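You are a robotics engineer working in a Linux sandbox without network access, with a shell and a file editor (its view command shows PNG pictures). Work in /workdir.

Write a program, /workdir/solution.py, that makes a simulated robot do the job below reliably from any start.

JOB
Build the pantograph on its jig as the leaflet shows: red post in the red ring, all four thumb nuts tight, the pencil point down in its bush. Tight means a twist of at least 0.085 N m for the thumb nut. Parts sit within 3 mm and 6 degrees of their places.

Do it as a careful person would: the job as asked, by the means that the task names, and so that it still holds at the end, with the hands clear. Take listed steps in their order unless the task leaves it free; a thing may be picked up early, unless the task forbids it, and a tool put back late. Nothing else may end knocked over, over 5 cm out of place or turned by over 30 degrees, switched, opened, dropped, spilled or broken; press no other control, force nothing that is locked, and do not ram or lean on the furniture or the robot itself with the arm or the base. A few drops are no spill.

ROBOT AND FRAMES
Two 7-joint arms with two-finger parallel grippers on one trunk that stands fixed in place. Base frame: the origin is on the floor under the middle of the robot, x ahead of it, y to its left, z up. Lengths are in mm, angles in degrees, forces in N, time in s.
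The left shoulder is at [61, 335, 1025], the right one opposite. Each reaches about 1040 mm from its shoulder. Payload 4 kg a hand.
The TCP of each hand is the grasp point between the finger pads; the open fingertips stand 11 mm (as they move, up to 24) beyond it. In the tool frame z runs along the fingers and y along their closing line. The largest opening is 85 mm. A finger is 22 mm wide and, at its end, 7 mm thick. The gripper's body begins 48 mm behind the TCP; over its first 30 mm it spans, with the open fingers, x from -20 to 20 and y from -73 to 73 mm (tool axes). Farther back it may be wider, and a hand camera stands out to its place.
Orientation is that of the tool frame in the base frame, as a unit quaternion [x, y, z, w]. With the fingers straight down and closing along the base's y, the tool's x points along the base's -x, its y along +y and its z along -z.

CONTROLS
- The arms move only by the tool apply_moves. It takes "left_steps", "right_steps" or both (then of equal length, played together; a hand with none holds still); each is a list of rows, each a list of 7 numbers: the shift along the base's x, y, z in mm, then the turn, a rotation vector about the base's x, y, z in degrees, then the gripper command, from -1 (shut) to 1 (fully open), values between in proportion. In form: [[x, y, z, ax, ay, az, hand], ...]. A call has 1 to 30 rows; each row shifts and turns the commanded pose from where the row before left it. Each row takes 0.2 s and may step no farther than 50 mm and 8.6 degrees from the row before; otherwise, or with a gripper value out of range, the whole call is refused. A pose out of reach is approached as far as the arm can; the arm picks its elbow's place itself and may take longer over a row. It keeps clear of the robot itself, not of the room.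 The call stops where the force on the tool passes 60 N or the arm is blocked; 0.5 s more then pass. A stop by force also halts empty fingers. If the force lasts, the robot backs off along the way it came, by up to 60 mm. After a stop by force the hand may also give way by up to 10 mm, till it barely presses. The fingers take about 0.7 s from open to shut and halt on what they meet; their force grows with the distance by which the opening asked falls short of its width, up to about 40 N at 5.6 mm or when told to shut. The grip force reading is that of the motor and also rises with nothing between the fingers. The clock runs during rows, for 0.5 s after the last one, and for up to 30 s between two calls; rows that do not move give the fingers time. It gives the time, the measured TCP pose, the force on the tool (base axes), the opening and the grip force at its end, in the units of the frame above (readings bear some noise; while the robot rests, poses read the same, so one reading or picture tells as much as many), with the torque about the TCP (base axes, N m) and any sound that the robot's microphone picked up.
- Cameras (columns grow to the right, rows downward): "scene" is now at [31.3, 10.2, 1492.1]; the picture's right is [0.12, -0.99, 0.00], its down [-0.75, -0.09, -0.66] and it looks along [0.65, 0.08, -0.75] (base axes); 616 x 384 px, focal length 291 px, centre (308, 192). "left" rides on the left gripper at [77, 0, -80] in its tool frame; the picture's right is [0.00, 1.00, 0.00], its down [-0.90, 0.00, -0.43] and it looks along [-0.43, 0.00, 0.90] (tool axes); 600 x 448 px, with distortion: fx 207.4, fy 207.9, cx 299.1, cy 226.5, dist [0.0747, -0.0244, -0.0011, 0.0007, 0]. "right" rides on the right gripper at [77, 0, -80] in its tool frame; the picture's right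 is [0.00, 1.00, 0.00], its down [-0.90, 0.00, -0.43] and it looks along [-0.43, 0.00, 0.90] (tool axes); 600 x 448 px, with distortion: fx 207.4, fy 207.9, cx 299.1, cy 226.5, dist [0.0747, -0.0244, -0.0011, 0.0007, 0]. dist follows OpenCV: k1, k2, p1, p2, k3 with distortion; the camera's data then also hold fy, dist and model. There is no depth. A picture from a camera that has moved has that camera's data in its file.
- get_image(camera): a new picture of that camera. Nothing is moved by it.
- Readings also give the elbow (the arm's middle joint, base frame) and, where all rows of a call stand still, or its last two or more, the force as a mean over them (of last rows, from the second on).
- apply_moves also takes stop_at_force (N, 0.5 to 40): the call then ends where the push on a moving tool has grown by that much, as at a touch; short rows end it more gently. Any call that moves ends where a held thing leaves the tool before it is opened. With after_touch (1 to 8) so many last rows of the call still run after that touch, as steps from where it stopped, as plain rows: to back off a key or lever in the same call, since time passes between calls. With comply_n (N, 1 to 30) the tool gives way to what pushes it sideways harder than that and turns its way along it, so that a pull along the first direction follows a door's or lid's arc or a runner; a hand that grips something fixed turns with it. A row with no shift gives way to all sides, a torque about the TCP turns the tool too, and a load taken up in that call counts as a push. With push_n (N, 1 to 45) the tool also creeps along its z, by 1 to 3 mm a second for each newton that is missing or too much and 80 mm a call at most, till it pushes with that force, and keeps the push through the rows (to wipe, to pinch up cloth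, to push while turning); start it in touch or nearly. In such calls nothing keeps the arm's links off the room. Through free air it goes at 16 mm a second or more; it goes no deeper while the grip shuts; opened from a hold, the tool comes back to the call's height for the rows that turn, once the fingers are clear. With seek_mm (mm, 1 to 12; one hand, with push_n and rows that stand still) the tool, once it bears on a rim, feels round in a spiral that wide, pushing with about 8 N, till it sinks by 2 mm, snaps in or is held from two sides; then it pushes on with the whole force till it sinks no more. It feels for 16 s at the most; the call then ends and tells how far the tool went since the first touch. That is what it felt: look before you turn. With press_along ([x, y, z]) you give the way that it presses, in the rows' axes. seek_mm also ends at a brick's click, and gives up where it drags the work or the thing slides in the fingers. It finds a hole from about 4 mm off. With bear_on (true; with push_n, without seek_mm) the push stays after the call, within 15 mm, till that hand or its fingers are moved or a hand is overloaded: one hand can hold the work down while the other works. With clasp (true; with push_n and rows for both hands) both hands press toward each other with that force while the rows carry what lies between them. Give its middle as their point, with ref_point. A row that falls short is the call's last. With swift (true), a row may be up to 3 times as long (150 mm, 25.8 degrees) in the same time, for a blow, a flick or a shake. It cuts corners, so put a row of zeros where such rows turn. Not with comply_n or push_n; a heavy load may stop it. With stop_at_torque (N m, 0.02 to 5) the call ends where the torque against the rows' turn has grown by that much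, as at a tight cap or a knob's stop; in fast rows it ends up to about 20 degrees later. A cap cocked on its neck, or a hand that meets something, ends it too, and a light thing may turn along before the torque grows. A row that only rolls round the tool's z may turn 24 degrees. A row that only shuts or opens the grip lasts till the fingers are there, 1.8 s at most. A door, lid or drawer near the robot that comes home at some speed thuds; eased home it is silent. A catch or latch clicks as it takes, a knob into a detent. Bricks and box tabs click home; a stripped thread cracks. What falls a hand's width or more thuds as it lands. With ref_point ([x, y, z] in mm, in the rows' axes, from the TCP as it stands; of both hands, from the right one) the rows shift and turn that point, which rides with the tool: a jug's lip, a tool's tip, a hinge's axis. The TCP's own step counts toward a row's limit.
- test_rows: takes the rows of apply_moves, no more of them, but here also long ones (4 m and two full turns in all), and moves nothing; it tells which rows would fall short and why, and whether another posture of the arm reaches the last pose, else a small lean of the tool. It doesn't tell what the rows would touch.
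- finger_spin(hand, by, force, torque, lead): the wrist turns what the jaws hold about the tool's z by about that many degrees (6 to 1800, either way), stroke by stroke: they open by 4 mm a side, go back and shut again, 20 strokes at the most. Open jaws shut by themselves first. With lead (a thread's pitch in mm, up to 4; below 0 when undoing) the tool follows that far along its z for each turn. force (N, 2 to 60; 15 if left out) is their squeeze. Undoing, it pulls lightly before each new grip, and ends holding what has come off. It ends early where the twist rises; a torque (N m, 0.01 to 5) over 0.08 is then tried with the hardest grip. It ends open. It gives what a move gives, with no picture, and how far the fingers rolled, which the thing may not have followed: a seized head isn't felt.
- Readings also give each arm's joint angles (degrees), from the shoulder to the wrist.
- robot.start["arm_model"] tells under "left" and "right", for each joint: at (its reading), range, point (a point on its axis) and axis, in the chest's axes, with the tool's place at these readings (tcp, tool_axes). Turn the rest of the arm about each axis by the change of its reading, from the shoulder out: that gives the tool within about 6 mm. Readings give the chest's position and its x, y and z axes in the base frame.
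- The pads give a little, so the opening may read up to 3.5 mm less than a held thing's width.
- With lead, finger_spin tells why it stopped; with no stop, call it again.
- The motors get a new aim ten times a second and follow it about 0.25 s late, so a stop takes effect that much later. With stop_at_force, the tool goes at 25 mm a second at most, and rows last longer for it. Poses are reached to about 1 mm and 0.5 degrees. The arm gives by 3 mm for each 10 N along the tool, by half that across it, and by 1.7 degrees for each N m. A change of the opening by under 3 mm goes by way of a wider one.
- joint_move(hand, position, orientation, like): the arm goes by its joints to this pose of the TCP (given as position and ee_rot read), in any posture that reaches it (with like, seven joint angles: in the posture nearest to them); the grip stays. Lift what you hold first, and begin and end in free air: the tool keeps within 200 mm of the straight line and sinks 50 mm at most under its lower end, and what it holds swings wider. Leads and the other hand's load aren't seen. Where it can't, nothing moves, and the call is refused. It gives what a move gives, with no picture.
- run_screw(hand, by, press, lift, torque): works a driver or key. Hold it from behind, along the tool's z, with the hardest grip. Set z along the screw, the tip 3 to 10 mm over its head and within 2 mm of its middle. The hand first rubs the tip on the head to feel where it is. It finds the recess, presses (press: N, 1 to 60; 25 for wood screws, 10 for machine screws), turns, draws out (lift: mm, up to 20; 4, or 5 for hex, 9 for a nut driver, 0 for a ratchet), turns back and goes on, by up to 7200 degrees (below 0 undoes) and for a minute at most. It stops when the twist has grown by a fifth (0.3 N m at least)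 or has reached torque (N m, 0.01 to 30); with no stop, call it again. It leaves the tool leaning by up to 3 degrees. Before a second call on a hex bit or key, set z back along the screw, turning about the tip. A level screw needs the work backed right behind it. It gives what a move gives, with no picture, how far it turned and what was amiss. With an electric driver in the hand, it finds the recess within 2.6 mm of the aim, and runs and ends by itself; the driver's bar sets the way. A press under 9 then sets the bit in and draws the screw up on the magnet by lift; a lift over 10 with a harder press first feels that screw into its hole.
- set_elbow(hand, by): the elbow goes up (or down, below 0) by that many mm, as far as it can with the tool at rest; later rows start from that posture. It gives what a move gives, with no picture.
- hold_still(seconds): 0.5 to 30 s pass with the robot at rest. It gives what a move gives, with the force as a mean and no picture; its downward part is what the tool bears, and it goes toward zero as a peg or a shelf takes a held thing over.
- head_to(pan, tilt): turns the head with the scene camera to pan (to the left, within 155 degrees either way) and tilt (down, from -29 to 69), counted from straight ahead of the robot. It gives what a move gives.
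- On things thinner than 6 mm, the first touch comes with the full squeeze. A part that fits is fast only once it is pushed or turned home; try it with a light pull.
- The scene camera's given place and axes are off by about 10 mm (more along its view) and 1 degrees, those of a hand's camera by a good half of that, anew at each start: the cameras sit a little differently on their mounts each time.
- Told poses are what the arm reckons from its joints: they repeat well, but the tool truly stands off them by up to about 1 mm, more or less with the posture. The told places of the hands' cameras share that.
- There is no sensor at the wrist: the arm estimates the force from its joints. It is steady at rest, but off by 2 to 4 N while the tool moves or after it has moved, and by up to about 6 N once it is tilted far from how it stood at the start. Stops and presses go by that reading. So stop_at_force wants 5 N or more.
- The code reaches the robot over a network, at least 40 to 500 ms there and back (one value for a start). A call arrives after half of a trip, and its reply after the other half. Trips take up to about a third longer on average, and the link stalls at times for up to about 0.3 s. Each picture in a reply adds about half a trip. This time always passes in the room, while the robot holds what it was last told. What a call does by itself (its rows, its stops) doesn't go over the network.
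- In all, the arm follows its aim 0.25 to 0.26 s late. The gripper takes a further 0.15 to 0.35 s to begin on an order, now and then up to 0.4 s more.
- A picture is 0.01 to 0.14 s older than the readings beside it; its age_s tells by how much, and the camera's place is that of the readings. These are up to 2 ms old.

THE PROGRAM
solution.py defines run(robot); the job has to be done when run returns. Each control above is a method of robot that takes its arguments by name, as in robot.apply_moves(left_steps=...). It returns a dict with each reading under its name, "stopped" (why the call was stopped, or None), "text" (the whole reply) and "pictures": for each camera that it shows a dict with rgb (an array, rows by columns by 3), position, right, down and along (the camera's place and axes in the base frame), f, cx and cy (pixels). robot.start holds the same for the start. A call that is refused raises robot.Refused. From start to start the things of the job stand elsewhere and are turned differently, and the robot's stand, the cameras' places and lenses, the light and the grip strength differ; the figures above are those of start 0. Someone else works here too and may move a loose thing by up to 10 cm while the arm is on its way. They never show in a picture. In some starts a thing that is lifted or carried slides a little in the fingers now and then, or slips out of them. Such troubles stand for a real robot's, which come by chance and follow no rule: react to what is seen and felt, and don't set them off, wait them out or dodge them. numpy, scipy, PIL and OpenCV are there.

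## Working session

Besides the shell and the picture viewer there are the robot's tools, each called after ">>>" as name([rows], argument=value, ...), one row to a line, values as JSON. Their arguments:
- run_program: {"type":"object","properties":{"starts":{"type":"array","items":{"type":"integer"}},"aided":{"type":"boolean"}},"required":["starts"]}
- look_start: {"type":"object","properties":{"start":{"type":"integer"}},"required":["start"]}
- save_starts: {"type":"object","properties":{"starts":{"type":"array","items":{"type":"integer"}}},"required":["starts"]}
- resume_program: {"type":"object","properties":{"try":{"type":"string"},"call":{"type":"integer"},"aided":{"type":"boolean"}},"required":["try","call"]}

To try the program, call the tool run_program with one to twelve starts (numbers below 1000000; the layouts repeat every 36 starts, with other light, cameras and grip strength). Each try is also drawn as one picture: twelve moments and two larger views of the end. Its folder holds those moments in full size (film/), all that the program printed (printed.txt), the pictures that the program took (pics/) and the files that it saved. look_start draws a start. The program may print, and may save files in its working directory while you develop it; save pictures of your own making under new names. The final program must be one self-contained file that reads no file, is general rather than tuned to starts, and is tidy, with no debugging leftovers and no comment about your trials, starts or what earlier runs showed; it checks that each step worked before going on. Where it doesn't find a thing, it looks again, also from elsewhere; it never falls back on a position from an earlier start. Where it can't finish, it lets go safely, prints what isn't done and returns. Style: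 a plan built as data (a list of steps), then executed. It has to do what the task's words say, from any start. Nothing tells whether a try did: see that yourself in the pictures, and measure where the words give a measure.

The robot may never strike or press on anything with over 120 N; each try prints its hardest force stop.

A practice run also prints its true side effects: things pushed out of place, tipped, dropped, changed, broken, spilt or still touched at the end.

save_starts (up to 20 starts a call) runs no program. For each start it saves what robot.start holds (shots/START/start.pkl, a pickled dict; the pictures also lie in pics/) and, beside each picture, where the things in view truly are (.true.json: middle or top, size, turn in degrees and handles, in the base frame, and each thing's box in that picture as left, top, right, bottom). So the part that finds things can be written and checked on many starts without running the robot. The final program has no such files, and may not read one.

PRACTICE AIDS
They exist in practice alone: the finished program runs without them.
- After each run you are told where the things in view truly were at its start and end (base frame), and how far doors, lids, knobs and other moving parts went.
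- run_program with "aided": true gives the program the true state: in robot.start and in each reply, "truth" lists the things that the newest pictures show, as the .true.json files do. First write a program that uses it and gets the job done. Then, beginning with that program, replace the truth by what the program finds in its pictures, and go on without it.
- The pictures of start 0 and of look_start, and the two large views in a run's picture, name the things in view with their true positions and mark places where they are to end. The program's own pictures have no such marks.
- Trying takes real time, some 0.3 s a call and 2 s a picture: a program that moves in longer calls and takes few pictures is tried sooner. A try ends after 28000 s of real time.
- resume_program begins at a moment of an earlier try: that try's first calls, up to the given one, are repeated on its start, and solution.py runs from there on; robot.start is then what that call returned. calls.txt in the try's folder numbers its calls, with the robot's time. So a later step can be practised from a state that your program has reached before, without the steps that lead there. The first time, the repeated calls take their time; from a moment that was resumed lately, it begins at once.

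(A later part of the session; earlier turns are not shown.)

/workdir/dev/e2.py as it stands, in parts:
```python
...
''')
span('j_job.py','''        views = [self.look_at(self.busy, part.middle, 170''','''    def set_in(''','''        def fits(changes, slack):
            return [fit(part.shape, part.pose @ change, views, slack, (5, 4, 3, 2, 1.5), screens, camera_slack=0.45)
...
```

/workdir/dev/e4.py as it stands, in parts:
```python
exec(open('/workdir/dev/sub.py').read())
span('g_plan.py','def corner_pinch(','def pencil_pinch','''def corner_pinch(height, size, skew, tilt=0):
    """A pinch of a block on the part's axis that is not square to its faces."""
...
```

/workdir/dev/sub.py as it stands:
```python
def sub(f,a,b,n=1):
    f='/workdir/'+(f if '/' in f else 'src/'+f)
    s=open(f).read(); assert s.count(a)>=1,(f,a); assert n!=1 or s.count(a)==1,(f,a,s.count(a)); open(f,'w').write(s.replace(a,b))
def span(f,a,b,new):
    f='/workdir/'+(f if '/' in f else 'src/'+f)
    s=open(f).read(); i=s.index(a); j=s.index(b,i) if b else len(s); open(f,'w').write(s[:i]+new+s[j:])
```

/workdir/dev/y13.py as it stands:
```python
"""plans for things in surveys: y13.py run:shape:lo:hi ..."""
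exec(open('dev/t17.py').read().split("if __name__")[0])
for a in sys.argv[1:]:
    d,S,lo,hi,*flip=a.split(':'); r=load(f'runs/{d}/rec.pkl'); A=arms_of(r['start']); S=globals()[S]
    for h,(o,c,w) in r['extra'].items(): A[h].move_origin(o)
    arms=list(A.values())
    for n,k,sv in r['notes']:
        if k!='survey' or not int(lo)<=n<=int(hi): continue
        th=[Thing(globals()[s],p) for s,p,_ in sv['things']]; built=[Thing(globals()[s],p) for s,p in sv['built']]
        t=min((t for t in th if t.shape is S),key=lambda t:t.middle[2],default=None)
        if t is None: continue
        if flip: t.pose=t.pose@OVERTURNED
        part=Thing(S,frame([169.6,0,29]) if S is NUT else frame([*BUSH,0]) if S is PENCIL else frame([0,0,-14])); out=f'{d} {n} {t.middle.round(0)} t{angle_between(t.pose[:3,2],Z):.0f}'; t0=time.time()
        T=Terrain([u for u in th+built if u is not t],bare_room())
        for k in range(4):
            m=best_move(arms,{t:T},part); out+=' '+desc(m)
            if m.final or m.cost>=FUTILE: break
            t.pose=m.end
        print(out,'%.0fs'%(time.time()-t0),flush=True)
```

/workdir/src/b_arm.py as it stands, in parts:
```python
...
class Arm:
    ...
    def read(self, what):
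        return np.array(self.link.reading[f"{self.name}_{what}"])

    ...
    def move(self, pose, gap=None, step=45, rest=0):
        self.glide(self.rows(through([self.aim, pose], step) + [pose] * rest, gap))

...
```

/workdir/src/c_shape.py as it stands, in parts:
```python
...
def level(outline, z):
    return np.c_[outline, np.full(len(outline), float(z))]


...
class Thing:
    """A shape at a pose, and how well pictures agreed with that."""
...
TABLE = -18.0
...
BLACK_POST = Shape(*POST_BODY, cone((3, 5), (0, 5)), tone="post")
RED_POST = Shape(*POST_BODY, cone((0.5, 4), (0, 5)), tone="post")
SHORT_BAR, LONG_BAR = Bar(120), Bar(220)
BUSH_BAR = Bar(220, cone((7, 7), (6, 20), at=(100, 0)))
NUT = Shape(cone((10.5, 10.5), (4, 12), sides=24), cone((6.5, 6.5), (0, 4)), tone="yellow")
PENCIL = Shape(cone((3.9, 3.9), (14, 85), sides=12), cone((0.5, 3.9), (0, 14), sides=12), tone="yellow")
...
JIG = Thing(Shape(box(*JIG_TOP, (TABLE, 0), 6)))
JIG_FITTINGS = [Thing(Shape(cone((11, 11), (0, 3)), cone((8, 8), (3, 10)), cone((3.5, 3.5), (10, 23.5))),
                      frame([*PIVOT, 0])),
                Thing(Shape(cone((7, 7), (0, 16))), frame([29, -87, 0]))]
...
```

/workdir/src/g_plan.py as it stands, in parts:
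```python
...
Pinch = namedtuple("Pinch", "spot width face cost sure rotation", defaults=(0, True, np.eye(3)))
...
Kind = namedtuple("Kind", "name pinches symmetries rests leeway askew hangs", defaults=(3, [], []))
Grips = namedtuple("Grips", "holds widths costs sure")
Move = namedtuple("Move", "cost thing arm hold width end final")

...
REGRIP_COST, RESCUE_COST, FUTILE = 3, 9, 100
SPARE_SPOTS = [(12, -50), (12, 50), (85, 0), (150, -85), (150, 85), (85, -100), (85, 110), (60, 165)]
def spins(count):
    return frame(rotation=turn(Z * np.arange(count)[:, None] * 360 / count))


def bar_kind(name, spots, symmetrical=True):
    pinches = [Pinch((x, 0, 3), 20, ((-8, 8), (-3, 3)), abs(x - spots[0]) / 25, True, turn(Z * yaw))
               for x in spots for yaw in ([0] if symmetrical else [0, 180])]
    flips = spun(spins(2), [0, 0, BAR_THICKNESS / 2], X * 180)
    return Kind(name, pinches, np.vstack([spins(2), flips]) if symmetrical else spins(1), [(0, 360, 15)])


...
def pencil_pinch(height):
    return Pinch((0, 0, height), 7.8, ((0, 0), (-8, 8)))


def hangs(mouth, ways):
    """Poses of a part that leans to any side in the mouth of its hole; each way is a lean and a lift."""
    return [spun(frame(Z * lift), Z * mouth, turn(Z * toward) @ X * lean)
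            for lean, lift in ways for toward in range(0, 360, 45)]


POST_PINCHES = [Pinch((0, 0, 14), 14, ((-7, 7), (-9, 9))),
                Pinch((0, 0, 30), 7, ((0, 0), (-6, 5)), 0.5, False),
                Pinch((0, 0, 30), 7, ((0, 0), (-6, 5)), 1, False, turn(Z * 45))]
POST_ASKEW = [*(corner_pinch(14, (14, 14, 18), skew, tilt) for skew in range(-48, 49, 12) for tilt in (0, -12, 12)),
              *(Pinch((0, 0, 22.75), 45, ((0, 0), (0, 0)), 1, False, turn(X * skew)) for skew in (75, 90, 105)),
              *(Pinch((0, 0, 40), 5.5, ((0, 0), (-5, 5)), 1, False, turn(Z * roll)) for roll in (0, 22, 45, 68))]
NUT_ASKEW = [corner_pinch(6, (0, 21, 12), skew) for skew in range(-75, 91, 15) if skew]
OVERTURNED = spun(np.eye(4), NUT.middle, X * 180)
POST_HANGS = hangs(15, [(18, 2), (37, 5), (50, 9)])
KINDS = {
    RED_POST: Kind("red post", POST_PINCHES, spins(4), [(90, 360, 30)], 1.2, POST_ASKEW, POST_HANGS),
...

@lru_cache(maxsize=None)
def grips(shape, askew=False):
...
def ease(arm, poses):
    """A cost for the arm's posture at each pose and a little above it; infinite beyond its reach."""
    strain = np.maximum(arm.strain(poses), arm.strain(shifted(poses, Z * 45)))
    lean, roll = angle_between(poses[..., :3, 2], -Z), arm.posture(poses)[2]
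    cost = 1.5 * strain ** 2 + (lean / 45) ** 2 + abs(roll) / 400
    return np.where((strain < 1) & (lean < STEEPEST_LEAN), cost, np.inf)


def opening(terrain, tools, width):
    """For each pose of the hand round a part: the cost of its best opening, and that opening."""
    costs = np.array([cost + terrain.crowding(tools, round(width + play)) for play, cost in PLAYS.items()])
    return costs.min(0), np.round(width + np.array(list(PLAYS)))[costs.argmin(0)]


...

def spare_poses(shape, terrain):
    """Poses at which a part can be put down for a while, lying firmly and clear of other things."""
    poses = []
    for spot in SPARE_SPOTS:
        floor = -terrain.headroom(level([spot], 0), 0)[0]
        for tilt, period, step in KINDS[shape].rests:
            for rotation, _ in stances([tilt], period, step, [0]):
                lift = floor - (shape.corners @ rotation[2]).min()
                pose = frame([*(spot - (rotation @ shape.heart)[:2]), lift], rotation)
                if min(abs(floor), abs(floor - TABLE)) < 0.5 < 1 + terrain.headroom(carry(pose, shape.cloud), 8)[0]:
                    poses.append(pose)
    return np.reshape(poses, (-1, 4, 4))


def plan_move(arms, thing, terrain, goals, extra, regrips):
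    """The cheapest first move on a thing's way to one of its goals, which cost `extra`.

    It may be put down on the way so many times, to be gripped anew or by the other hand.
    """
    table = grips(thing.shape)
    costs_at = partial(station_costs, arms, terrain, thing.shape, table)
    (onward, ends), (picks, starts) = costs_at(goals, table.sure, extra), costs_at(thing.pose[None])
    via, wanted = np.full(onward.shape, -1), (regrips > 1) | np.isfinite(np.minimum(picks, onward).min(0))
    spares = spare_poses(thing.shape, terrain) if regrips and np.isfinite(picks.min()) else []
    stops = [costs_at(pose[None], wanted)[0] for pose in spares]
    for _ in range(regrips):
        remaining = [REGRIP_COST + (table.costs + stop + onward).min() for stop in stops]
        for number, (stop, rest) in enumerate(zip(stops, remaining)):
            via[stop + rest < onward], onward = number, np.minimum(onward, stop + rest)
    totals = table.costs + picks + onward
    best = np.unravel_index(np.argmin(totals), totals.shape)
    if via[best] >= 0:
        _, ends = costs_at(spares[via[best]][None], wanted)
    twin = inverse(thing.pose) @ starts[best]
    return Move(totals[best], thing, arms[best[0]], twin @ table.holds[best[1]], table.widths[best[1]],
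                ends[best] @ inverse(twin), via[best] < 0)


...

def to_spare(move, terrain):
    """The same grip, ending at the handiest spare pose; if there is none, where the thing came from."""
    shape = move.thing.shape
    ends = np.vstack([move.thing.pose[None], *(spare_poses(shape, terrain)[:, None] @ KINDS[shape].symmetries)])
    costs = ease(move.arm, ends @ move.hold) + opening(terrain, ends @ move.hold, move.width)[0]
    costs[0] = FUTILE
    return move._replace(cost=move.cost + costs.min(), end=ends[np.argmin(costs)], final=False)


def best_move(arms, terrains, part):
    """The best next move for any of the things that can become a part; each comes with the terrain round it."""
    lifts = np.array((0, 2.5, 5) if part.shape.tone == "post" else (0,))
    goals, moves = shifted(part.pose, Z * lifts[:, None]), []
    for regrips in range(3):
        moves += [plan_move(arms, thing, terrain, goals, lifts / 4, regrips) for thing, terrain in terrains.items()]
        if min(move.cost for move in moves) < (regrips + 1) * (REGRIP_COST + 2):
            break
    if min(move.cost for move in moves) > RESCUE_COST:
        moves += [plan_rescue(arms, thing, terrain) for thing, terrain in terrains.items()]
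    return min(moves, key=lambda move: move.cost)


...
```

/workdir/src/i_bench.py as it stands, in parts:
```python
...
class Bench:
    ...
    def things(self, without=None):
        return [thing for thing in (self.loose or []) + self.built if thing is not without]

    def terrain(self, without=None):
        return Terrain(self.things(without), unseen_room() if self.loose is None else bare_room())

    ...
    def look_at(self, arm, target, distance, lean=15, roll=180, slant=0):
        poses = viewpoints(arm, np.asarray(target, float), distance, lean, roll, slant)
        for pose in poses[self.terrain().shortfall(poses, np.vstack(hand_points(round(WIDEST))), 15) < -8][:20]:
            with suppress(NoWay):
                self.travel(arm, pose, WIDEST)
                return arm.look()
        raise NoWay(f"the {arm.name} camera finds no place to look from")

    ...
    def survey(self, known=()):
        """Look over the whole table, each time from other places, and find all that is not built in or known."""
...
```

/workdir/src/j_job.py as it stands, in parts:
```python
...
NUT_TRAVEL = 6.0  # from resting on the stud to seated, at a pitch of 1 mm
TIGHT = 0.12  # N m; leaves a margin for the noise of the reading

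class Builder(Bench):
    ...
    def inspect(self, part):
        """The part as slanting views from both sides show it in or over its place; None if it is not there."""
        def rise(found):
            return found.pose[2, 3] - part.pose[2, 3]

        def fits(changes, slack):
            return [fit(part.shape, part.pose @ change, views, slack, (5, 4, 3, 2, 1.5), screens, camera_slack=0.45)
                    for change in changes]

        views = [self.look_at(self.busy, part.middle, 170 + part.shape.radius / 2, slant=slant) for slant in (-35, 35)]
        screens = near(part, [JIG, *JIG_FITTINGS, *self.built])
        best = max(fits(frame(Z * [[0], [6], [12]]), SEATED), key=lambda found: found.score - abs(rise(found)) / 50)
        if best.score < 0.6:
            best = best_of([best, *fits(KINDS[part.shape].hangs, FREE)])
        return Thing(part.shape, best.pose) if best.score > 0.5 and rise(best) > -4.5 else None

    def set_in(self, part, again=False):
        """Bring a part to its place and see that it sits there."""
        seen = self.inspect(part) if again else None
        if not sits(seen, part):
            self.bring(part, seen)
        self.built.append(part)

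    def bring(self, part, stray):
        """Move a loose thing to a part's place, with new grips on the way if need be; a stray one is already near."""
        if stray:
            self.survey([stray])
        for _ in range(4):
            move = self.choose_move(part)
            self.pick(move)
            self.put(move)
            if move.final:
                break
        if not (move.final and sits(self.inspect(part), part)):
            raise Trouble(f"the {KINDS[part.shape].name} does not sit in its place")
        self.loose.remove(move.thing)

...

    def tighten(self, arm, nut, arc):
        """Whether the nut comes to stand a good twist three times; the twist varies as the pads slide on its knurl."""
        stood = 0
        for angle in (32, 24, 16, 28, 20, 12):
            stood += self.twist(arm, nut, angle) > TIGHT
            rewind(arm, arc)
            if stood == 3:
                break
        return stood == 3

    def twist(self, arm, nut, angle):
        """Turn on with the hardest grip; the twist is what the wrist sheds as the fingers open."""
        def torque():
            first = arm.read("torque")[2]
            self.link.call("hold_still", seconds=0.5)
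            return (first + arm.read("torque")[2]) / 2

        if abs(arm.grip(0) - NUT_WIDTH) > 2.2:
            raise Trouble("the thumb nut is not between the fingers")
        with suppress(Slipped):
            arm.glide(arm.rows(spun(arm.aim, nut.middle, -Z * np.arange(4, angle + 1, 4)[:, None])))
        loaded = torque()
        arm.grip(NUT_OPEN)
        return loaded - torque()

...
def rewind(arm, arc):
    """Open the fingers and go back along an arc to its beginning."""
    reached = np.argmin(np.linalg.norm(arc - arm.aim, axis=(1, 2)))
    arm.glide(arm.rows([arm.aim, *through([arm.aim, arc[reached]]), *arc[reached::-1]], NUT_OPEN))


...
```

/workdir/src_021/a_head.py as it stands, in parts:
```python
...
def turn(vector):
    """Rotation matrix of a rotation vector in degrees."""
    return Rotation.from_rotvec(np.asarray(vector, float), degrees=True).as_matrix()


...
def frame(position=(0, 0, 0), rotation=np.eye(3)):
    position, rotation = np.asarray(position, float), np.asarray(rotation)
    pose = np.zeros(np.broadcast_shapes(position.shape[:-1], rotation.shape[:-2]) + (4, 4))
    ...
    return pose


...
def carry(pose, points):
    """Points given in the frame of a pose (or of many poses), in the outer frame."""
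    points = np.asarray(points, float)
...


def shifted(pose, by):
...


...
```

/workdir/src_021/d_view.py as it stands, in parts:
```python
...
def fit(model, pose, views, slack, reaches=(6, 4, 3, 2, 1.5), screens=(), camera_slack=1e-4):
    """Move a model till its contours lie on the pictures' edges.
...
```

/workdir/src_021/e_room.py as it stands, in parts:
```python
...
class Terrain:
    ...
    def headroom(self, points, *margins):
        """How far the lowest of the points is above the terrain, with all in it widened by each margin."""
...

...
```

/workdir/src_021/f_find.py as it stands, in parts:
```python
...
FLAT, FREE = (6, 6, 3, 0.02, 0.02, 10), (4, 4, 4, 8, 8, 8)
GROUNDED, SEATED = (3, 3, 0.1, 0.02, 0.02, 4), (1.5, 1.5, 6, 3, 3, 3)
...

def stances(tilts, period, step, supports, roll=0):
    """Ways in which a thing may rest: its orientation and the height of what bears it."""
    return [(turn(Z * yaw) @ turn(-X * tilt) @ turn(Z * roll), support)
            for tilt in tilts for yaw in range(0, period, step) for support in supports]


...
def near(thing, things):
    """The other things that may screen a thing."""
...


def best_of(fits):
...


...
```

```bash
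cd /workdir && cat > dev/e5.py <<'E'
exec(open('/workdir/dev/sub.py').read())
sub('f_find.py','''def stances(tilts, period, step, supports, roll=0):
    """Ways in which a thing may rest: its orientation and the height of what bears it."""
    return [(turn(Z * yaw) @ turn(-X * tilt) @ turn(Z * roll), support)
            for tilt in tilts for yaw in range(0, period, step) for support in supports]
''','''def attitudes(tilt, period=360, step=30, roll=0):
    """The orientations of a thing that is tilted toward one heading after another."""
    return [turn(Z * yaw) @ turn(-X * tilt) @ turn(Z * roll) for yaw in range(0, period, step)]


def stances(tilts, period, step, supports, roll=0):
    """Ways in which a thing may rest: its orientation and the height of what bears it."""
    return [stance for tilt in tilts for stance in product(attitudes(tilt, period, step, roll), supports)]
''')
sub('g_plan.py','[(0, 360, 15)]','attitudes(0, 360, 15)')
span('g_plan.py','KINDS = {','@lru_cache','''LYING = attitudes(90)
KINDS = {
    RED_POST: Kind("red post", POST_PINCHES, spins(4), LYING, 1.2, POST_ASKEW, POST_HANGS),
    BLACK_POST: Kind("black post", POST_PINCHES, spins(4), LYING + attitudes(0, 90), 1.2, POST_ASKEW, POST_HANGS),
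    SHORT_BAR: bar_kind("short bar", (0, -20, 20)),
    LONG_BAR: bar_kind("plain long bar", (0, -20, 20, -45, 45)),
    BUSH_BAR: bar_kind("long bar with the bush", (35, 20, 50, 0, 70), symmetrical=False),
    NUT: Kind("thumb nut", [Pinch((0, 0, 8), 21, ((0, 0), (-4, 4)))], spins(24), LYING + [np.eye(3)], 1.2,
              NUT_ASKEW, [shifted(OVERTURNED, -Z * 5.5)]),
    PENCIL: Kind("pencil", [pencil_pinch(70)], spins(24), LYING, 3, [pencil_pinch(45), pencil_pinch(25)],
                 hangs(34, [(12, 15), (22, 22)])),
}


''')
span('g_plan.py','def spare_poses(','def plan_move','''def spare_poses(shape, terrain, rotations):
    """Poses with some orientations at which a part can be put down for a while, clear of other things."""
    poses = []
    for spot, rotation in product(SPARE_SPOTS, rotations):
        floor = -terrain.headroom(level([spot], 0), 0)[0]
        pose = frame([*(spot - (rotation @ shape.heart)[:2]), floor - (shape.corners @ rotation[2]).min()], rotation)
        if min(abs(floor), abs(floor - TABLE)) < 0.5 < 1 + terrain.headroom(carry(pose, shape.cloud), 8)[0]:
            poses.append(pose)
    return np.reshape(poses, (-1, 4, 4))


''')
sub('g_plan.py','spares = spare_poses(thing.shape, terrain) if regrips and np.isfinite(picks.min()) else []','spares = spare_poses(thing.shape, terrain, KINDS[thing.shape].rests if regrips and picks.min() < np.inf else [])')
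span('g_plan.py','def to_spare(','def best_move','''def to_spare(move, terrain):
    """The same grip, ending at the handiest spare pose: at rest, else tilted as it lay, else where it came from."""
    shape, pose = move.thing.shape, move.thing.pose
    at_rest = (spare_poses(shape, terrain, KINDS[shape].rests)[:, None] @ KINDS[shape].symmetries).reshape(-1, 4, 4)
    ends = np.vstack([at_rest, spare_poses(shape, terrain, attitudes(0) @ pose[:3, :3]), pose[None]])
    costs = ease(move.arm, ends @ move.hold) + opening(terrain, ends @ move.hold, move.width)[0]
    costs[len(at_rest):] += REGRIP_COST
    costs[-1] = FUTILE
    return move._replace(cost=move.cost + costs.min(), end=ends[np.argmin(costs)], final=False, loose=True)


''')
sub('g_plan.py','Move = namedtuple("Move", "cost thing arm hold width end final")','''# A move is final if it ends at the part's place, and vague if the thing may come to lie otherwise than at its end.
Move = namedtuple("Move", "cost thing arm hold width end final vague", defaults=[False])''')
sub('g_plan.py','final=False, loose=True','final=False, vague=True')
sub('g_plan.py','for skew in range(-75, 91, 15) if skew]','for skew in np.arange(-82.5, 91, 7.5) if skew]')
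sub('j_job.py','''            if move.final:
                break
''','''            if move.final:
                break
            if move.vague:
                self.survey()
''')
span('j_job.py','''        def rise(found):''','''    def set_in(''','''        def rise(found):
            return found.pose[2, 3] - part.pose[2, 3]

        def fits(changes, slack):
            found = [fit(part.shape, part.pose @ change, views, slack, (5, 4, 3, 2, 1.5), screens, camera_slack=0.45)
                     for change in changes]
            return [each if rise(each) > -4.5 else each._replace(score=0) for each in found]

        views = [self.look_at(self.busy, part.middle, 170 + part.shape.radius / 2, slant=slant) for slant in (-35, 35)]
        screens = near(part, [JIG, *JIG_FITTINGS, *self.built])
        best = max(fits(frame(Z * [[0], [6], [12]]), SEATED), key=lambda found: found.score - abs(rise(found)) / 50)
        if best.score < 0.6:
            best = best_of([best, *fits(KINDS[part.shape].hangs, FREE)])
        return Thing(part.shape, best.pose) if best.score > 0.5 else None

''')
span('j_job.py','''    def tighten(self''','''    def twist(''','''    def tighten(self, arm, nut, arc):
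        """Whether the nut comes to stand a good twist three times.

        The twist varies as the pads slide over the knurl, so several angles are tried, and then the best one again.
        """
        twists = {}
        for angle in (32, 24, 16, 28, 20, 12, *[None] * 6):
            angle = angle or max(twists, key=lambda tried: np.mean(twists[tried]))
            twists.setdefault(angle, []).append(self.twist(arm, nut, angle))
            rewind(arm, arc)
            if sum(twist > TIGHT for each in twists.values() for twist in each) == 3:
                return True
        return False

''')
sub('j_job.py','TIGHT = 0.12','TIGHT = 0.11')
E
python3 dev/e5.py
python3 dev/y13.py 022_start81:RED_POST:0:400 019_start45:RED_POST:0:180 > /tmp/a.txt 2>&1 & python3 dev/y13.py 022_start91:NUT:260:270:f  022_start93:NUT:1280:1530; wait; cat /tmp/a.txt
```

```text
022_start91 268 [  73. -165.  -12.] t180 r13.2(w21  0> 0 @84,-100,t180) l12.6(w21  7> 7 @149,84,t180) l12.5(w21  7> 7 @84,109,t180) l12.2(w21  0> 0 @84,109,t180) 81s
022_start93 1292 [  77. -153.   -7.] t90 r11.8(w24  0> 0 @93,-100,t90) l6.7(w21 40>53v) 6s
022_start93 1473 [  78. -153.   -7.] t90 r11.6(w24  0> 0 @93,-100,t90) l6.7(w21 40>53v) 8s
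022_start93 1500 [  78. -153.   -7.] t90 r10.6(w24  0> 0 @93,-100,t90) l6.7(w21 40>53v) 7s
022_start93 1527 [  77. -153.   -7.] t90 r11.6(w24  0> 0 @93,-100,t90) l6.7(w21 40>53v) 7s
022_start81 66 [  82. -140.   -5.] t57 r12.8(w6  5v>38v @25,-57,t90) r4.0(w14 45v>45) 21s
022_start81 153 [  81. -141.   -5.] t56 r14.9(w23  4> 4 @2,-57,t56) l2.1(w14 19v>38) 2s
022_start81 188 [  82. -141.   -5.] t56 r14.9(w23  4> 4 @2,-57,t56) l2.0(w14 19v>38) 2s
022_start81 222 [  82. -141.   -6.] t57 r12.8(w6  4v>38v @25,-57,t90) r4.0(w14 45v>45) 2s
022_start81 258 [  81. -141.   -4.] t56 r14.9(w23  4> 4 @2,-57,t56) l2.0(w14 18v>38) 2s
022_start81 293 [  81. -141.   -6.] t57 r14.9(w23  4> 4 @2,-57,t57) l2.1(w14 20v>38) 2s
022_start81 328 [  82. -141.   -5.] t56 r12.8(w6  4v>38v @25,-57,t90) r4.0(w14 45v>45) 2s
022_start81 363 [  81. -141.   -5.] t55 r12.7(w6  3v>38v @25,-57,t90) r4.0(w14 45v>45) 2s
019_start45 71 [  82. -141.   -4.] t53 r13.0(w6  2>38v @85,-86,t90) r4.0(w14 45>45v) 2s
019_start45 166 [  82. -140.   -4.] t53 r13.0(w6  1>38v @85,-86,t90) r4.0(w14 45>45v) 2s
```

```bash
cd /workdir && ls && wc -l src/*.py && cat src/g_plan.py
```

```text
build.sh
dev
m.png
m2.png
pics
runs
shots
solution.py
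src
src_019
src_020
src_021
src_old
start0
tab.py
tab2.py
  104 src/a_head.py
  175 src/b_arm.py
  226 src/c_shape.py
  188 src/d_view.py
   61 src/e_room.py
  188 src/f_find.py
  211 src/g_plan.py
   70 src/h_calib.py
  176 src/i_bench.py
  284 src/j_job.py
 1683 total
# ---------------------------------------------------------------- planning how to grip and carry

# A pinch is a place for the pads, which close along y as turned by `rotation`: its middle and width, the x and z
# ranges of the face that the pads meet, a cost, and whether the grip is sure enough to set the part in.
Pinch = namedtuple("Pinch", "spot width face cost sure rotation", defaults=(0, True, np.eye(3)))
# A kind's leeway is how far above its goal the hand may come to rest although the part has gone in; its askew
# pinches serve to get it out of a tight spot; its hangs are poses, from its seat, in which it may catch in its hole.
Kind = namedtuple("Kind", "name pinches symmetries rests leeway askew hangs", defaults=(3, [], []))
Grips = namedtuple("Grips", "holds widths costs sure")
# A move is final if it ends at the part's place, and vague if the thing may come to lie otherwise than at its end.
Move = namedtuple("Move", "cost thing arm hold width end final vague", defaults=[False])

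STEEPEST_LEAN = 58
PLAYS = {12: 0, 6: 1}  # by how much the fingers open beyond a part's width, and the cost of that
REGRIP_COST, RESCUE_COST, FUTILE = 3, 9, 100
SPARE_SPOTS = [(12, -50), (12, 50), (85, 0), (150, -85), (150, 85), (85, -100), (85, 110), (60, 165)]


def spins(count):
    return frame(rotation=turn(Z * np.arange(count)[:, None] * 360 / count))


def bar_kind(name, spots, symmetrical=True):
    pinches = [Pinch((x, 0, 3), 20, ((-8, 8), (-3, 3)), abs(x - spots[0]) / 25, True, turn(Z * yaw))
               for x in spots for yaw in ([0] if symmetrical else [0, 180])]
    flips = spun(spins(2), [0, 0, BAR_THICKNESS / 2], X * 180)
    return Kind(name, pinches, np.vstack([spins(2), flips]) if symmetrical else spins(1), attitudes(0, 360, 15))


def corner_pinch(height, size, skew, tilt=0):
    """A pinch of a block on the part's axis that is not square to its faces."""
    rotation = turn(X * skew) @ turn(Z * tilt)
    return Pinch((0, 0, height), round(abs(rotation[:, 1]) @ size), ((-size[0] / 2, size[0] / 2), (0, 0)),
                 abs(skew) / 40 + abs(tilt) / 8, False, rotation)


def pencil_pinch(height):
    return Pinch((0, 0, height), 7.8, ((0, 0), (-8, 8)))


def hangs(mouth, ways):
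    """Poses of a part that leans to any side in the mouth of its hole; each way is a lean and a lift."""
    return [spun(frame(Z * lift), Z * mouth, turn(Z * toward) @ X * lean)
            for lean, lift in ways for toward in range(0, 360, 45)]


POST_PINCHES = [Pinch((0, 0, 14), 14, ((-7, 7), (-9, 9))),
                Pinch((0, 0, 30), 7, ((0, 0), (-6, 5)), 0.5, False),
                Pinch((0, 0, 30), 7, ((0, 0), (-6, 5)), 1, False, turn(Z * 45))]
POST_ASKEW = [*(corner_pinch(14, (14, 14, 18), skew, tilt) for skew in range(-48, 49, 12) for tilt in (0, -12, 12)),
              *(Pinch((0, 0, 22.75), 45, ((0, 0), (0, 0)), 1, False, turn(X * skew)) for skew in (75, 90, 105)),
              *(Pinch((0, 0, 40), 5.5, ((0, 0), (-5, 5)), 1, False, turn(Z * roll)) for roll in (0, 22, 45, 68))]
NUT_ASKEW = [corner_pinch(6, (0, 21, 12), skew) for skew in np.arange(-82.5, 91, 7.5) if skew]
OVERTURNED = spun(np.eye(4), NUT.middle, X * 180)
POST_HANGS = hangs(15, [(18, 2), (37, 5), (50, 9)])
LYING = attitudes(90)
KINDS = {
    RED_POST: Kind("red post", POST_PINCHES, spins(4), LYING, 1.2, POST_ASKEW, POST_HANGS),
    BLACK_POST: Kind("black post", POST_PINCHES, spins(4), LYING + attitudes(0, 90), 1.2, POST_ASKEW, POST_HANGS),
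    SHORT_BAR: bar_kind("short bar", (0, -20, 20)),
    LONG_BAR: bar_kind("plain long bar", (0, -20, 20, -45, 45)),
    BUSH_BAR: bar_kind("long bar with the bush", (35, 20, 50, 0, 70), symmetrical=False),
    NUT: Kind("thumb nut", [Pinch((0, 0, 8), 21, ((0, 0), (-4, 4)))], spins(24), LYING + [np.eye(3)], 1.2,
              NUT_ASKEW, [shifted(OVERTURNED, -Z * 5.5)]),
    PENCIL: Kind("pencil", [pencil_pinch(70)], spins(24), LYING, 3, [pencil_pinch(45), pencil_pinch(25)],
                 hangs(34, [(12, 15), (22, 22)])),
}


@lru_cache(maxsize=None)
def grips(shape, askew=False):
    """Poses of the hand in a part's frame at which the pads bite well and nothing else of the hand meets the part."""
    found = []
    for pinch in KINDS[shape].pinches + KINDS[shape].askew * askew:
        face = np.array([(x, 0, z) for x in np.linspace(*pinch.face[0], 9) for z in np.linspace(*pinch.face[1], 13)])
        fingers, body = hand_points(round(pinch.width + 3))[0], Shape(*hand_shape(round(pinch.width)).solids[4:])
        for rotation in turn(Y * np.arange(0, 360, 7.5)[:, None]):
            across, _, along = (face @ rotation).T
            front = np.average(across, weights=np.exp((along.min() - along) / 3))
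            for aside, depth in product((0, -5, 5), (2.5, 3.5, 5, 6.5, 8, 10, 13)):
                bite = np.minimum(along.min() + depth - along, 11 - abs(across - front - aside)).max()
                hold = frame(pinch.spot, pinch.rotation @ rotation) \
                    @ frame([front + aside, 0, along.min() + depth - tip_reach(pinch.width)])
                if bite > 2.4 and shape.distance(carry(hold, fingers)).min() > 1 \
                        and body.distance(carry(inverse(hold), shape.cloud)).min() > 1:
                    found.append((hold, pinch.width, pinch.cost + (max(8 - bite, 0) / 3.5) ** 2, pinch.sure))
    return Grips(*map(np.array, zip(*found)))


def ease(arm, poses):
    """A cost for the arm's posture at each pose and a little above it; infinite beyond its reach."""
    strain = np.maximum(arm.strain(poses), arm.strain(shifted(poses, Z * 45)))
    lean, roll = angle_between(poses[..., :3, 2], -Z), arm.posture(poses)[2]
    cost = 1.5 * strain ** 2 + (lean / 45) ** 2 + abs(roll) / 400
    return np.where((strain < 1) & (lean < STEEPEST_LEAN), cost, np.inf)


def opening(terrain, tools, width):
    """For each pose of the hand round a part: the cost of its best opening, and that opening."""
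    costs = np.array([cost + terrain.crowding(tools, round(width + play)) for play, cost in PLAYS.items()])
    return costs.min(0), np.round(width + np.array(list(PLAYS)))[costs.argmin(0)]


def station_costs(arms, terrain, shape, table, poses, wanted=True, extra=0):
    """For each arm and wanted grip: the least cost of holding a part at one of some poses or their twins, and that
    pose."""
    twins = KINDS[shape].symmetries
    costs = np.full((len(arms), len(poses), len(twins), len(table.holds)), np.inf)
    poses = poses[:, None] @ twins
    which, twin, grip = np.nonzero((poses[..., 2, :3] @ table.holds[:, :3, 2].T < -0.5) & wanted)
    tools = poses[which, twin] @ table.holds[grip]
    cost = np.array([ease(arm, tools) for arm in arms])
    for width in set(table.widths):
        chosen = np.isfinite(cost.min(0)) & (table.widths[grip] == width)
        cost[:, chosen] += opening(terrain, tools[chosen], width)[0]
    costs[:, which, twin, grip] = cost
    costs = (costs + np.reshape(extra, (-1, 1, 1))).reshape(len(arms), -1, len(table.holds))
    return costs.min(1), poses.reshape(-1, 4, 4)[costs.argmin(1)]


def spare_poses(shape, terrain, rotations):
    """Poses with some orientations at which a part can be put down for a while, clear of other things."""
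    poses = []
    for spot, rotation in product(SPARE_SPOTS, rotations):
        floor = -terrain.headroom(level([spot], 0), 0)[0]
        pose = frame([*(spot - (rotation @ shape.heart)[:2]), floor - (shape.corners @ rotation[2]).min()], rotation)
        if min(abs(floor), abs(floor - TABLE)) < 0.5 < 1 + terrain.headroom(carry(pose, shape.cloud), 8)[0]:
            poses.append(pose)
    return np.reshape(poses, (-1, 4, 4))


def plan_move(arms, thing, terrain, goals, extra, regrips):
    """The cheapest first move on a thing's way to one of its goals, which cost `extra`.

    It may be put down on the way so many times, to be gripped anew or by the other hand.
    """
    table = grips(thing.shape)
    costs_at = partial(station_costs, arms, terrain, thing.shape, table)
    (onward, ends), (picks, starts) = costs_at(goals, table.sure, extra), costs_at(thing.pose[None])
    via, wanted = np.full(onward.shape, -1), (regrips > 1) | np.isfinite(np.minimum(picks, onward).min(0))
    spares = spare_poses(thing.shape, terrain, KINDS[thing.shape].rests if regrips and picks.min() < np.inf else [])
    stops = [costs_at(pose[None], wanted)[0] for pose in spares]
    for _ in range(regrips):
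        remaining = [REGRIP_COST + (table.costs + stop + onward).min() for stop in stops]
        for number, (stop, rest) in enumerate(zip(stops, remaining)):
            via[stop + rest < onward], onward = number, np.minimum(onward, stop + rest)
    totals = table.costs + picks + onward
    best = np.unravel_index(np.argmin(totals), totals.shape)
    if via[best] >= 0:
        _, ends = costs_at(spares[via[best]][None], wanted)
    twin = inverse(thing.pose) @ starts[best]
    return Move(totals[best], thing, arms[best[0]], twin @ table.holds[best[1]], table.widths[best[1]],
                ends[best] @ inverse(twin), via[best] < 0)


def plan_rescue(arms, thing, terrain):
    """A move that takes a thing out of a tight spot with any grip, however askew, and lays it in the open."""
    table = grips(thing.shape, True)
    picks, starts = station_costs(arms, terrain, thing.shape, table, thing.pose[None])
    totals = RESCUE_COST + table.costs + picks
    best = np.unravel_index(np.argmin(totals), totals.shape)
    hold = inverse(thing.pose) @ starts[best] @ table.holds[best[1]]
    return to_spare(Move(totals[best], thing, arms[best[0]], hold, table.widths[best[1]], thing.pose, False), terrain)


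def to_spare(move, terrain):
    """The same grip, ending at the handiest spare pose: at rest, else tilted as it lay, else where it came from."""
    shape, pose = move.thing.shape, move.thing.pose
    at_rest = (spare_poses(shape, terrain, KINDS[shape].rests)[:, None] @ KINDS[shape].symmetries).reshape(-1, 4, 4)
    ends = np.vstack([at_rest, spare_poses(shape, terrain, attitudes(0) @ pose[:3, :3]), pose[None]])
    costs = ease(move.arm, ends @ move.hold) + opening(terrain, ends @ move.hold, move.width)[0]
    costs[len(at_rest):] += REGRIP_COST
    costs[-1] = FUTILE
    return move._replace(cost=move.cost + costs.min(), end=ends[np.argmin(costs)], final=False, vague=True)


def best_move(arms, terrains, part):
    """The best next move for any of the things that can become a part; each comes with the terrain round it."""
    lifts = np.array((0, 2.5, 5) if part.shape.tone == "post" else (0,))
    goals, moves = shifted(part.pose, Z * lifts[:, None]), []
    for regrips in range(3):
        moves += [plan_move(arms, thing, terrain, goals, lifts / 4, regrips) for thing, terrain in terrains.items()]
        if min(move.cost for move in moves) < (regrips + 1) * (REGRIP_COST + 2):
            break
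    if min(move.cost for move in moves) > RESCUE_COST:
        moves += [plan_rescue(arms, thing, terrain) for thing, terrain in terrains.items()]
    return min(moves, key=lambda move: move.cost)


Stroke = namedtuple("Stroke", "cost arm arc angle")
NUT_WIDTH, NUT_OPEN, NUT_LIGHT = 21, 28, 19


def plan_stroke(arms, terrain, nut):
    """The quickest way to turn a nut clockwise: an arm, the poses of its arc and the angle that they span."""
    strokes, axis = [], nut.pose[:3, 3]
    for arm in arms:
        for lean in (0, *range(8, 33, 4), *range(-8, -33, -4)):
            rotation = DOWN @ turn(Y * lean)
            pad_spot = [np.clip(-0.3 * lean, -7, 7), 0, tip_reach(NUT_WIDTH)]
            pose = frame(axis + Z * (3 + abs(lean) / 20) - rotation @ pad_spot, rotation)
            ring = spun(pose, axis, -Z * np.arange(0, 360, 4)[:, None])
            costs = ease(arm, ring) + terrain.crowding(ring, NUT_OPEN)
            step = 8 if lean else 23
            for rows in range(4, 13):
                arcs = costs[(np.arange(90)[:, None] + np.arange(rows * step // 4 + 2)) % 90].max(1)
                arc = spun(ring[np.argmin(arcs)], axis, -Z * step * np.arange(rows + 1)[:, None])
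                strokes.append(Stroke(arcs.min() + 25 * (rows + 5) / (rows * step), arm, arc, rows * step))
    return min(strokes, key=lambda stroke: stroke.cost)
```

```bash
cd /workdir && cat src/j_job.py
```

```text
# ---------------------------------------------------------------- building

NUT_TRAVEL = 6.0  # from resting on the stud to seated, at a pitch of 1 mm
TIGHT = 0.11  # N m; leaves a margin for the noise of the reading


class Builder(Bench):
    """The skills that the plan calls."""

    def __init__(self, robot):
        super().__init__(robot)
        self.carried = None

    def choose_move(self, part):
        self.know_table()
        things = [thing for thing in self.loose if thing.shape is part.shape]
        in_the_way = [thing for thing in things if part.distance(thing.cloud).min() < 8]
        if not things:
            raise Trouble(f"no loose {KINDS[part.shape].name} is to be seen")
        move = best_move(self.arms, {thing: self.terrain(thing) for thing in in_the_way or things}, part)
        if move.cost >= FUTILE:
            raise NoRoom(f"there is no room to grip the {KINDS[part.shape].name}")
        return move

    def pick(self, move):
        """Look once more from just above the thing, go down round it and shut the fingers."""
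        arm, thing, name = move.arm, move.thing, KINDS[move.thing.shape].name
        terrain, tool = self.terrain(thing), thing.pose @ move.hold
        hovers = np.array([tool @ frame(-Z * HOVER), shifted(tool, Z * HOVER)])
        gap = opening(terrain, tool[None], move.width)[1][0]
        hover = hovers[np.argmin(terrain.crowding(hovers, gap) + [0, 1])]
        self.travel(arm, hover, gap)
        if not self.confirm(thing, arm.look()):
            if not self.confirm(thing, self.look_at(arm, thing.middle, 150 + thing.shape.radius / 2)):
                raise Trouble(f"the {name} is no longer where it was")
            self.travel(arm, hover, gap)
        tool = thing.pose @ move.hold
        arm.move(raised(tool, arm.aim[2, 3]), step=15)
        arm.move(shifted(tool, Z * 22), step=10, rest=1)
        if arm.feel(-Z * 22, 8, 4):
            if arm.aim[2, 3] > tool[2, 3] + 2:
                raise Trouble(f"the fingers met something over the {name}")
            arm.move(shifted(arm.aim, Z * 0.7))
        arm.grip(0)
        self.check_held(move)
        self.carried = move

    def confirm(self, thing, view):
        """Whether a picture shows a thing where it was thought to lie; if so, it also tells the place more exactly."""
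        found = fit(thing.shape, thing.pose, [view], GROUNDED, (6, 4, 3, 2, 1.5), self.screens(thing))
        if found.score < 0.33 or np.linalg.norm(carry(found.pose, thing.shape.heart) - thing.heart) > 5:
            return False
        thing.pose = found.pose
        return True

    @staticmethod
    def check_held(move):
        """On the way to its place a part has to be held by the very faces that were meant."""
        if not (move.width - 2.2 if move.final else EMPTY) < move.arm.width < move.width + 2.2:
            raise Trouble(f"the {KINDS[move.thing.shape].name} is not rightly between the fingers")

    def put(self, move):
        """Carry the thing to the end of a move, lower it by feel and let go."""
        arm, thing, tool = move.arm, move.thing, move.end @ move.hold
        terrain = self.terrain(thing)
        depth = max(0, -terrain.headroom(carry(move.end, thing.shape.cloud), 9)[0])
        self.travel(arm, shifted(tool, Z * (depth + 7)), move=move)
        self.check_held(move)
        arm.move(shifted(tool, Z * (depth + 7)), rest=1)
        arm.feel(-Z * (depth + 7 + (4 if thing.shape is NUT else 0.5)), 7)
        if move.final or depth > 3:
            self.work_in(arm, KINDS[thing.shape], tool[2, 3], depth)
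        self.carried, thing.pose = None, move.end
        arm.grip(opening(terrain, tool[None], move.width)[1][0])
        arm.move(shifted(arm.aim, Z * HOVER), step=9, rest=2)

    @staticmethod
    def work_in(arm, kind, height, depth):
        """If the hand has stopped short of a height, feel round till the part goes in; it has a depth to sink."""
        if arm.pose[2, 3] > height + depth + 3:
            raise Trouble(f"something is in the way of the {kind.name}")
        for radius in (3, 5, 3):
            before = arm.pose[2, 3]
            if before < height + kind.leeway or arm.seek(radius) and arm.pose[2, 3] > before - 1:
                break
        if arm.pose[2, 3] > height + max(3.5, depth / 2):
            raise Trouble(f"the {kind.name} does not go in")

    def inspect(self, part):
        """The part as slanting views from both sides show it in or over its place; None if it is not there."""
        def rise(found):
            return found.pose[2, 3] - part.pose[2, 3]

        def fits(changes, slack):
            found = [fit(part.shape, part.pose @ change, views, slack, (5, 4, 3, 2, 1.5), screens, camera_slack=0.45)
                     for change in changes]
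            return [each if rise(each) > -4.5 else each._replace(score=0) for each in found]

        views = [self.look_at(self.busy, part.middle, 170 + part.shape.radius / 2, slant=slant) for slant in (-35, 35)]
        screens = near(part, [JIG, *JIG_FITTINGS, *self.built])
        best = max(fits(frame(Z * [[0], [6], [12]]), SEATED), key=lambda found: found.score - abs(rise(found)) / 50)
        if best.score < 0.6:
            best = best_of([best, *fits(KINDS[part.shape].hangs, FREE)])
        return Thing(part.shape, best.pose) if best.score > 0.5 else None

    def set_in(self, part, again=False):
        """Bring a part to its place and see that it sits there."""
        seen = self.inspect(part) if again else None
        if not sits(seen, part):
            self.bring(part, seen)
        self.built.append(part)

    def bring(self, part, stray):
        """Move a loose thing to a part's place, with new grips on the way if need be; a stray one is already near."""
        if stray:
            self.survey([stray])
        for _ in range(4):
            move = self.choose_move(part)
            self.pick(move)
            self.put(move)
            if move.final:
                break
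            if move.vague:
                self.survey()
        if not (move.final and sits(self.inspect(part), part)):
            raise Trouble(f"the {KINDS[part.shape].name} does not sit in its place")
        self.loose.remove(move.thing)

    def fasten(self, nut, again=False):
        """Set a thumb nut on its stud, run it down and tighten it."""
        self.built = [part for part in self.built if part is not nut]
        resting, halfway = (Thing(NUT, shifted(nut.pose, Z * NUT_TRAVEL * share)) for share in (1, 0.5))
        seen = self.inspect(halfway) if again else None
        if not sits(seen, halfway, NUT_TRAVEL):
            self.bring(resting, seen)
        self.built.append(nut)
        self.screw(nut)

    def screw(self, nut):
        """Run a nut down with a light grip, which slips on a seated nut, and then tighten it."""
        self.know_table()
        cost, arm, arc, angle = plan_stroke(self.arms, self.terrain(nut), nut)
        if cost > FUTILE:
            raise NoRoom("there is no room to turn the thumb nut")
        self.travel(arm, shifted(arc[0], Z * 24), NUT_OPEN)
        arm.move(shifted(arc[0], Z * 24))
        if arm.feel(-Z * 24, 8, 4):
            raise Trouble("the fingers met something over the thumb nut")
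        for turns in (NUT_TRAVEL + 0.4, 1.5, 1.5, 3):
            try:
                for _ in range(int(np.ceil(turns * 360 / angle))):
                    arm.glide(arm.rows(arc, NUT_LIGHT) + arm.rows(arc[::-1], NUT_OPEN))
            except Slipped:
                rewind(arm, arc)
            tight = self.tighten(arm, nut, arc)
            if tight:
                break
        arm.move(shifted(arm.aim, Z * HOVER), step=9)
        if not (tight and sits(self.inspect(nut), nut)):
            raise Trouble("the thumb nut does not come tight on its seat")

    def tighten(self, arm, nut, arc):
        """Whether the nut comes to stand a good twist three times.

        The twist varies as the pads slide over the knurl, so several angles are tried, and then the best one again.
        """
        twists = {}
        for angle in (32, 24, 16, 28, 20, 12, *[None] * 6):
            angle = angle or max(twists, key=lambda tried: np.mean(twists[tried]))
            twists.setdefault(angle, []).append(self.twist(arm, nut, angle))
            rewind(arm, arc)
            if sum(twist > TIGHT for each in twists.values() for twist in each) == 3:
                return True
        return False

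    def twist(self, arm, nut, angle):
        """Turn on with the hardest grip; the twist is what the wrist sheds as the fingers open."""
        def torque():
            first = arm.read("torque")[2]
            self.link.call("hold_still", seconds=0.5)
            return (first + arm.read("torque")[2]) / 2

        if abs(arm.grip(0) - NUT_WIDTH) > 2.2:
            raise Trouble("the thumb nut is not between the fingers")
        with suppress(Slipped):
            arm.glide(arm.rows(spun(arm.aim, nut.middle, -Z * np.arange(4, angle + 1, 4)[:, None])))
        loaded = torque()
        arm.grip(NUT_OPEN)
        return loaded - torque()

    def recover(self):
        """After a trouble: put down what is held, lift the hand clear and forget where things lay."""
        arm, move = self.busy, self.carried
        if move and arm.grip(0) > EMPTY:
            try:
                self.put(to_spare(move._replace(width=round(arm.width)), self.terrain(move.thing)))
            except Trouble:
                if arm.grip(0) > EMPTY:
                    arm.feel(-Z * (arm.aim[2, 3] - TABLE), 7, 4)
        self.carried, self.loose = None, None
        arm.grip(min(max(arm.gap, arm.width + 6), WIDEST))
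        arm.move(raised(arm.aim, min(arm.aim[2, 3] + HOVER, 120)), step=9)


def sits(seen, part, within=3):
    return seen is not None and np.linalg.norm(seen.middle - part.middle) < within \
        and np.linalg.norm(turn_of(seen.pose[:3, :3] @ part.pose[:3, :3].T)) < 5


def rewind(arm, arc):
    """Open the fingers and go back along an arc to its beginning."""
    reached = np.argmin(np.linalg.norm(arc - arm.aim, axis=(1, 2)))
    arm.glide(arm.rows([arm.aim, *through([arm.aim, arc[reached]]), *arc[reached::-1]], NUT_OPEN))


# ---------------------------------------------------------------- the plan

def post_at(shape, joint):
    return Thing(shape, frame([*JOINTS[joint], -14]))


def bar_between(shape, start, end, height):
    return Thing(shape, frame([*np.add(start, end) / 2, height], turn(Z * heading(np.subtract(end, start)))))


class Task:
    """Something to do: in words, and as a skill of the builder with its arguments."""

    def __init__(self, words, skill, *arguments):
        self.words, self.skill, self.arguments = words, skill, arguments


LOWER, UPPER = 10, 16

# The steps of the leaflet. Within a step the order of the tasks is free.
PLAN = [
    [Task("find the jig", Builder.locate_jig)],
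    [Task("set the red post in the red ring", Builder.set_in, post_at(RED_POST, "ring")),
     *(Task(f"set a black post in the {joint} pocket", Builder.set_in, post_at(BLACK_POST, joint))
       for joint in ("far", "left", "right"))],
    [Task("lay the plain long bar on the pivot, the left post and the far post", Builder.set_in,
          bar_between(LONG_BAR, PIVOT, JOINTS["far"], LOWER)),
     Task("lay a short bar on the red post and the right post", Builder.set_in,
          bar_between(SHORT_BAR, JOINTS["ring"], JOINTS["right"], LOWER))],
    [Task("lay a short bar on the red post and the left post", Builder.set_in,
          bar_between(SHORT_BAR, JOINTS["ring"], JOINTS["left"], UPPER)),
     Task("lay the long bar with the bush on the far post and the right post", Builder.set_in,
          bar_between(BUSH_BAR, JOINTS["far"], BUSH, UPPER))],
    [Task(f"screw a thumb nut tight on the {joint} post", Builder.fasten, Thing(NUT, frame([*place, 23])))
     for joint, place in JOINTS.items()],
    [Task("set the pencil in the bush, point down", Builder.set_in, Thing(PENCIL, frame([*BUSH, 0])))],
]
ATTEMPTS = 8


def carry_out(builder, step):
    """Try each task of a step till its check says that it is done; return those that are not."""
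    todo, troubles = list(step), Counter()
    while todo and troubles[todo[0]] < ATTEMPTS:
        task = todo[0]
        try:
            if troubles[task]:
                builder.recover()
            task.skill(builder, *task.arguments, again=troubles[task] > 0)
            todo.pop(0)
        except Trouble as trouble:
            print(f"Trying to {task.words}: {trouble}.")
            troubles[task] += 1
            if isinstance(trouble, NoRoom):
                todo.append(todo.pop(0))
    return todo


def run(robot):
    builder, undone = Builder(robot), []
    for step in PLAN:
        undone += step if undone else carry_out(builder, step)
    try:
        if undone:
            builder.recover()
        builder.use(None)
    except Trouble as trouble:
        print(f"Taking the hands away: {trouble}.")
    print(f"Not done: {'; '.join(task.words for task in undone)}." if undone else "The pantograph is built.")
```

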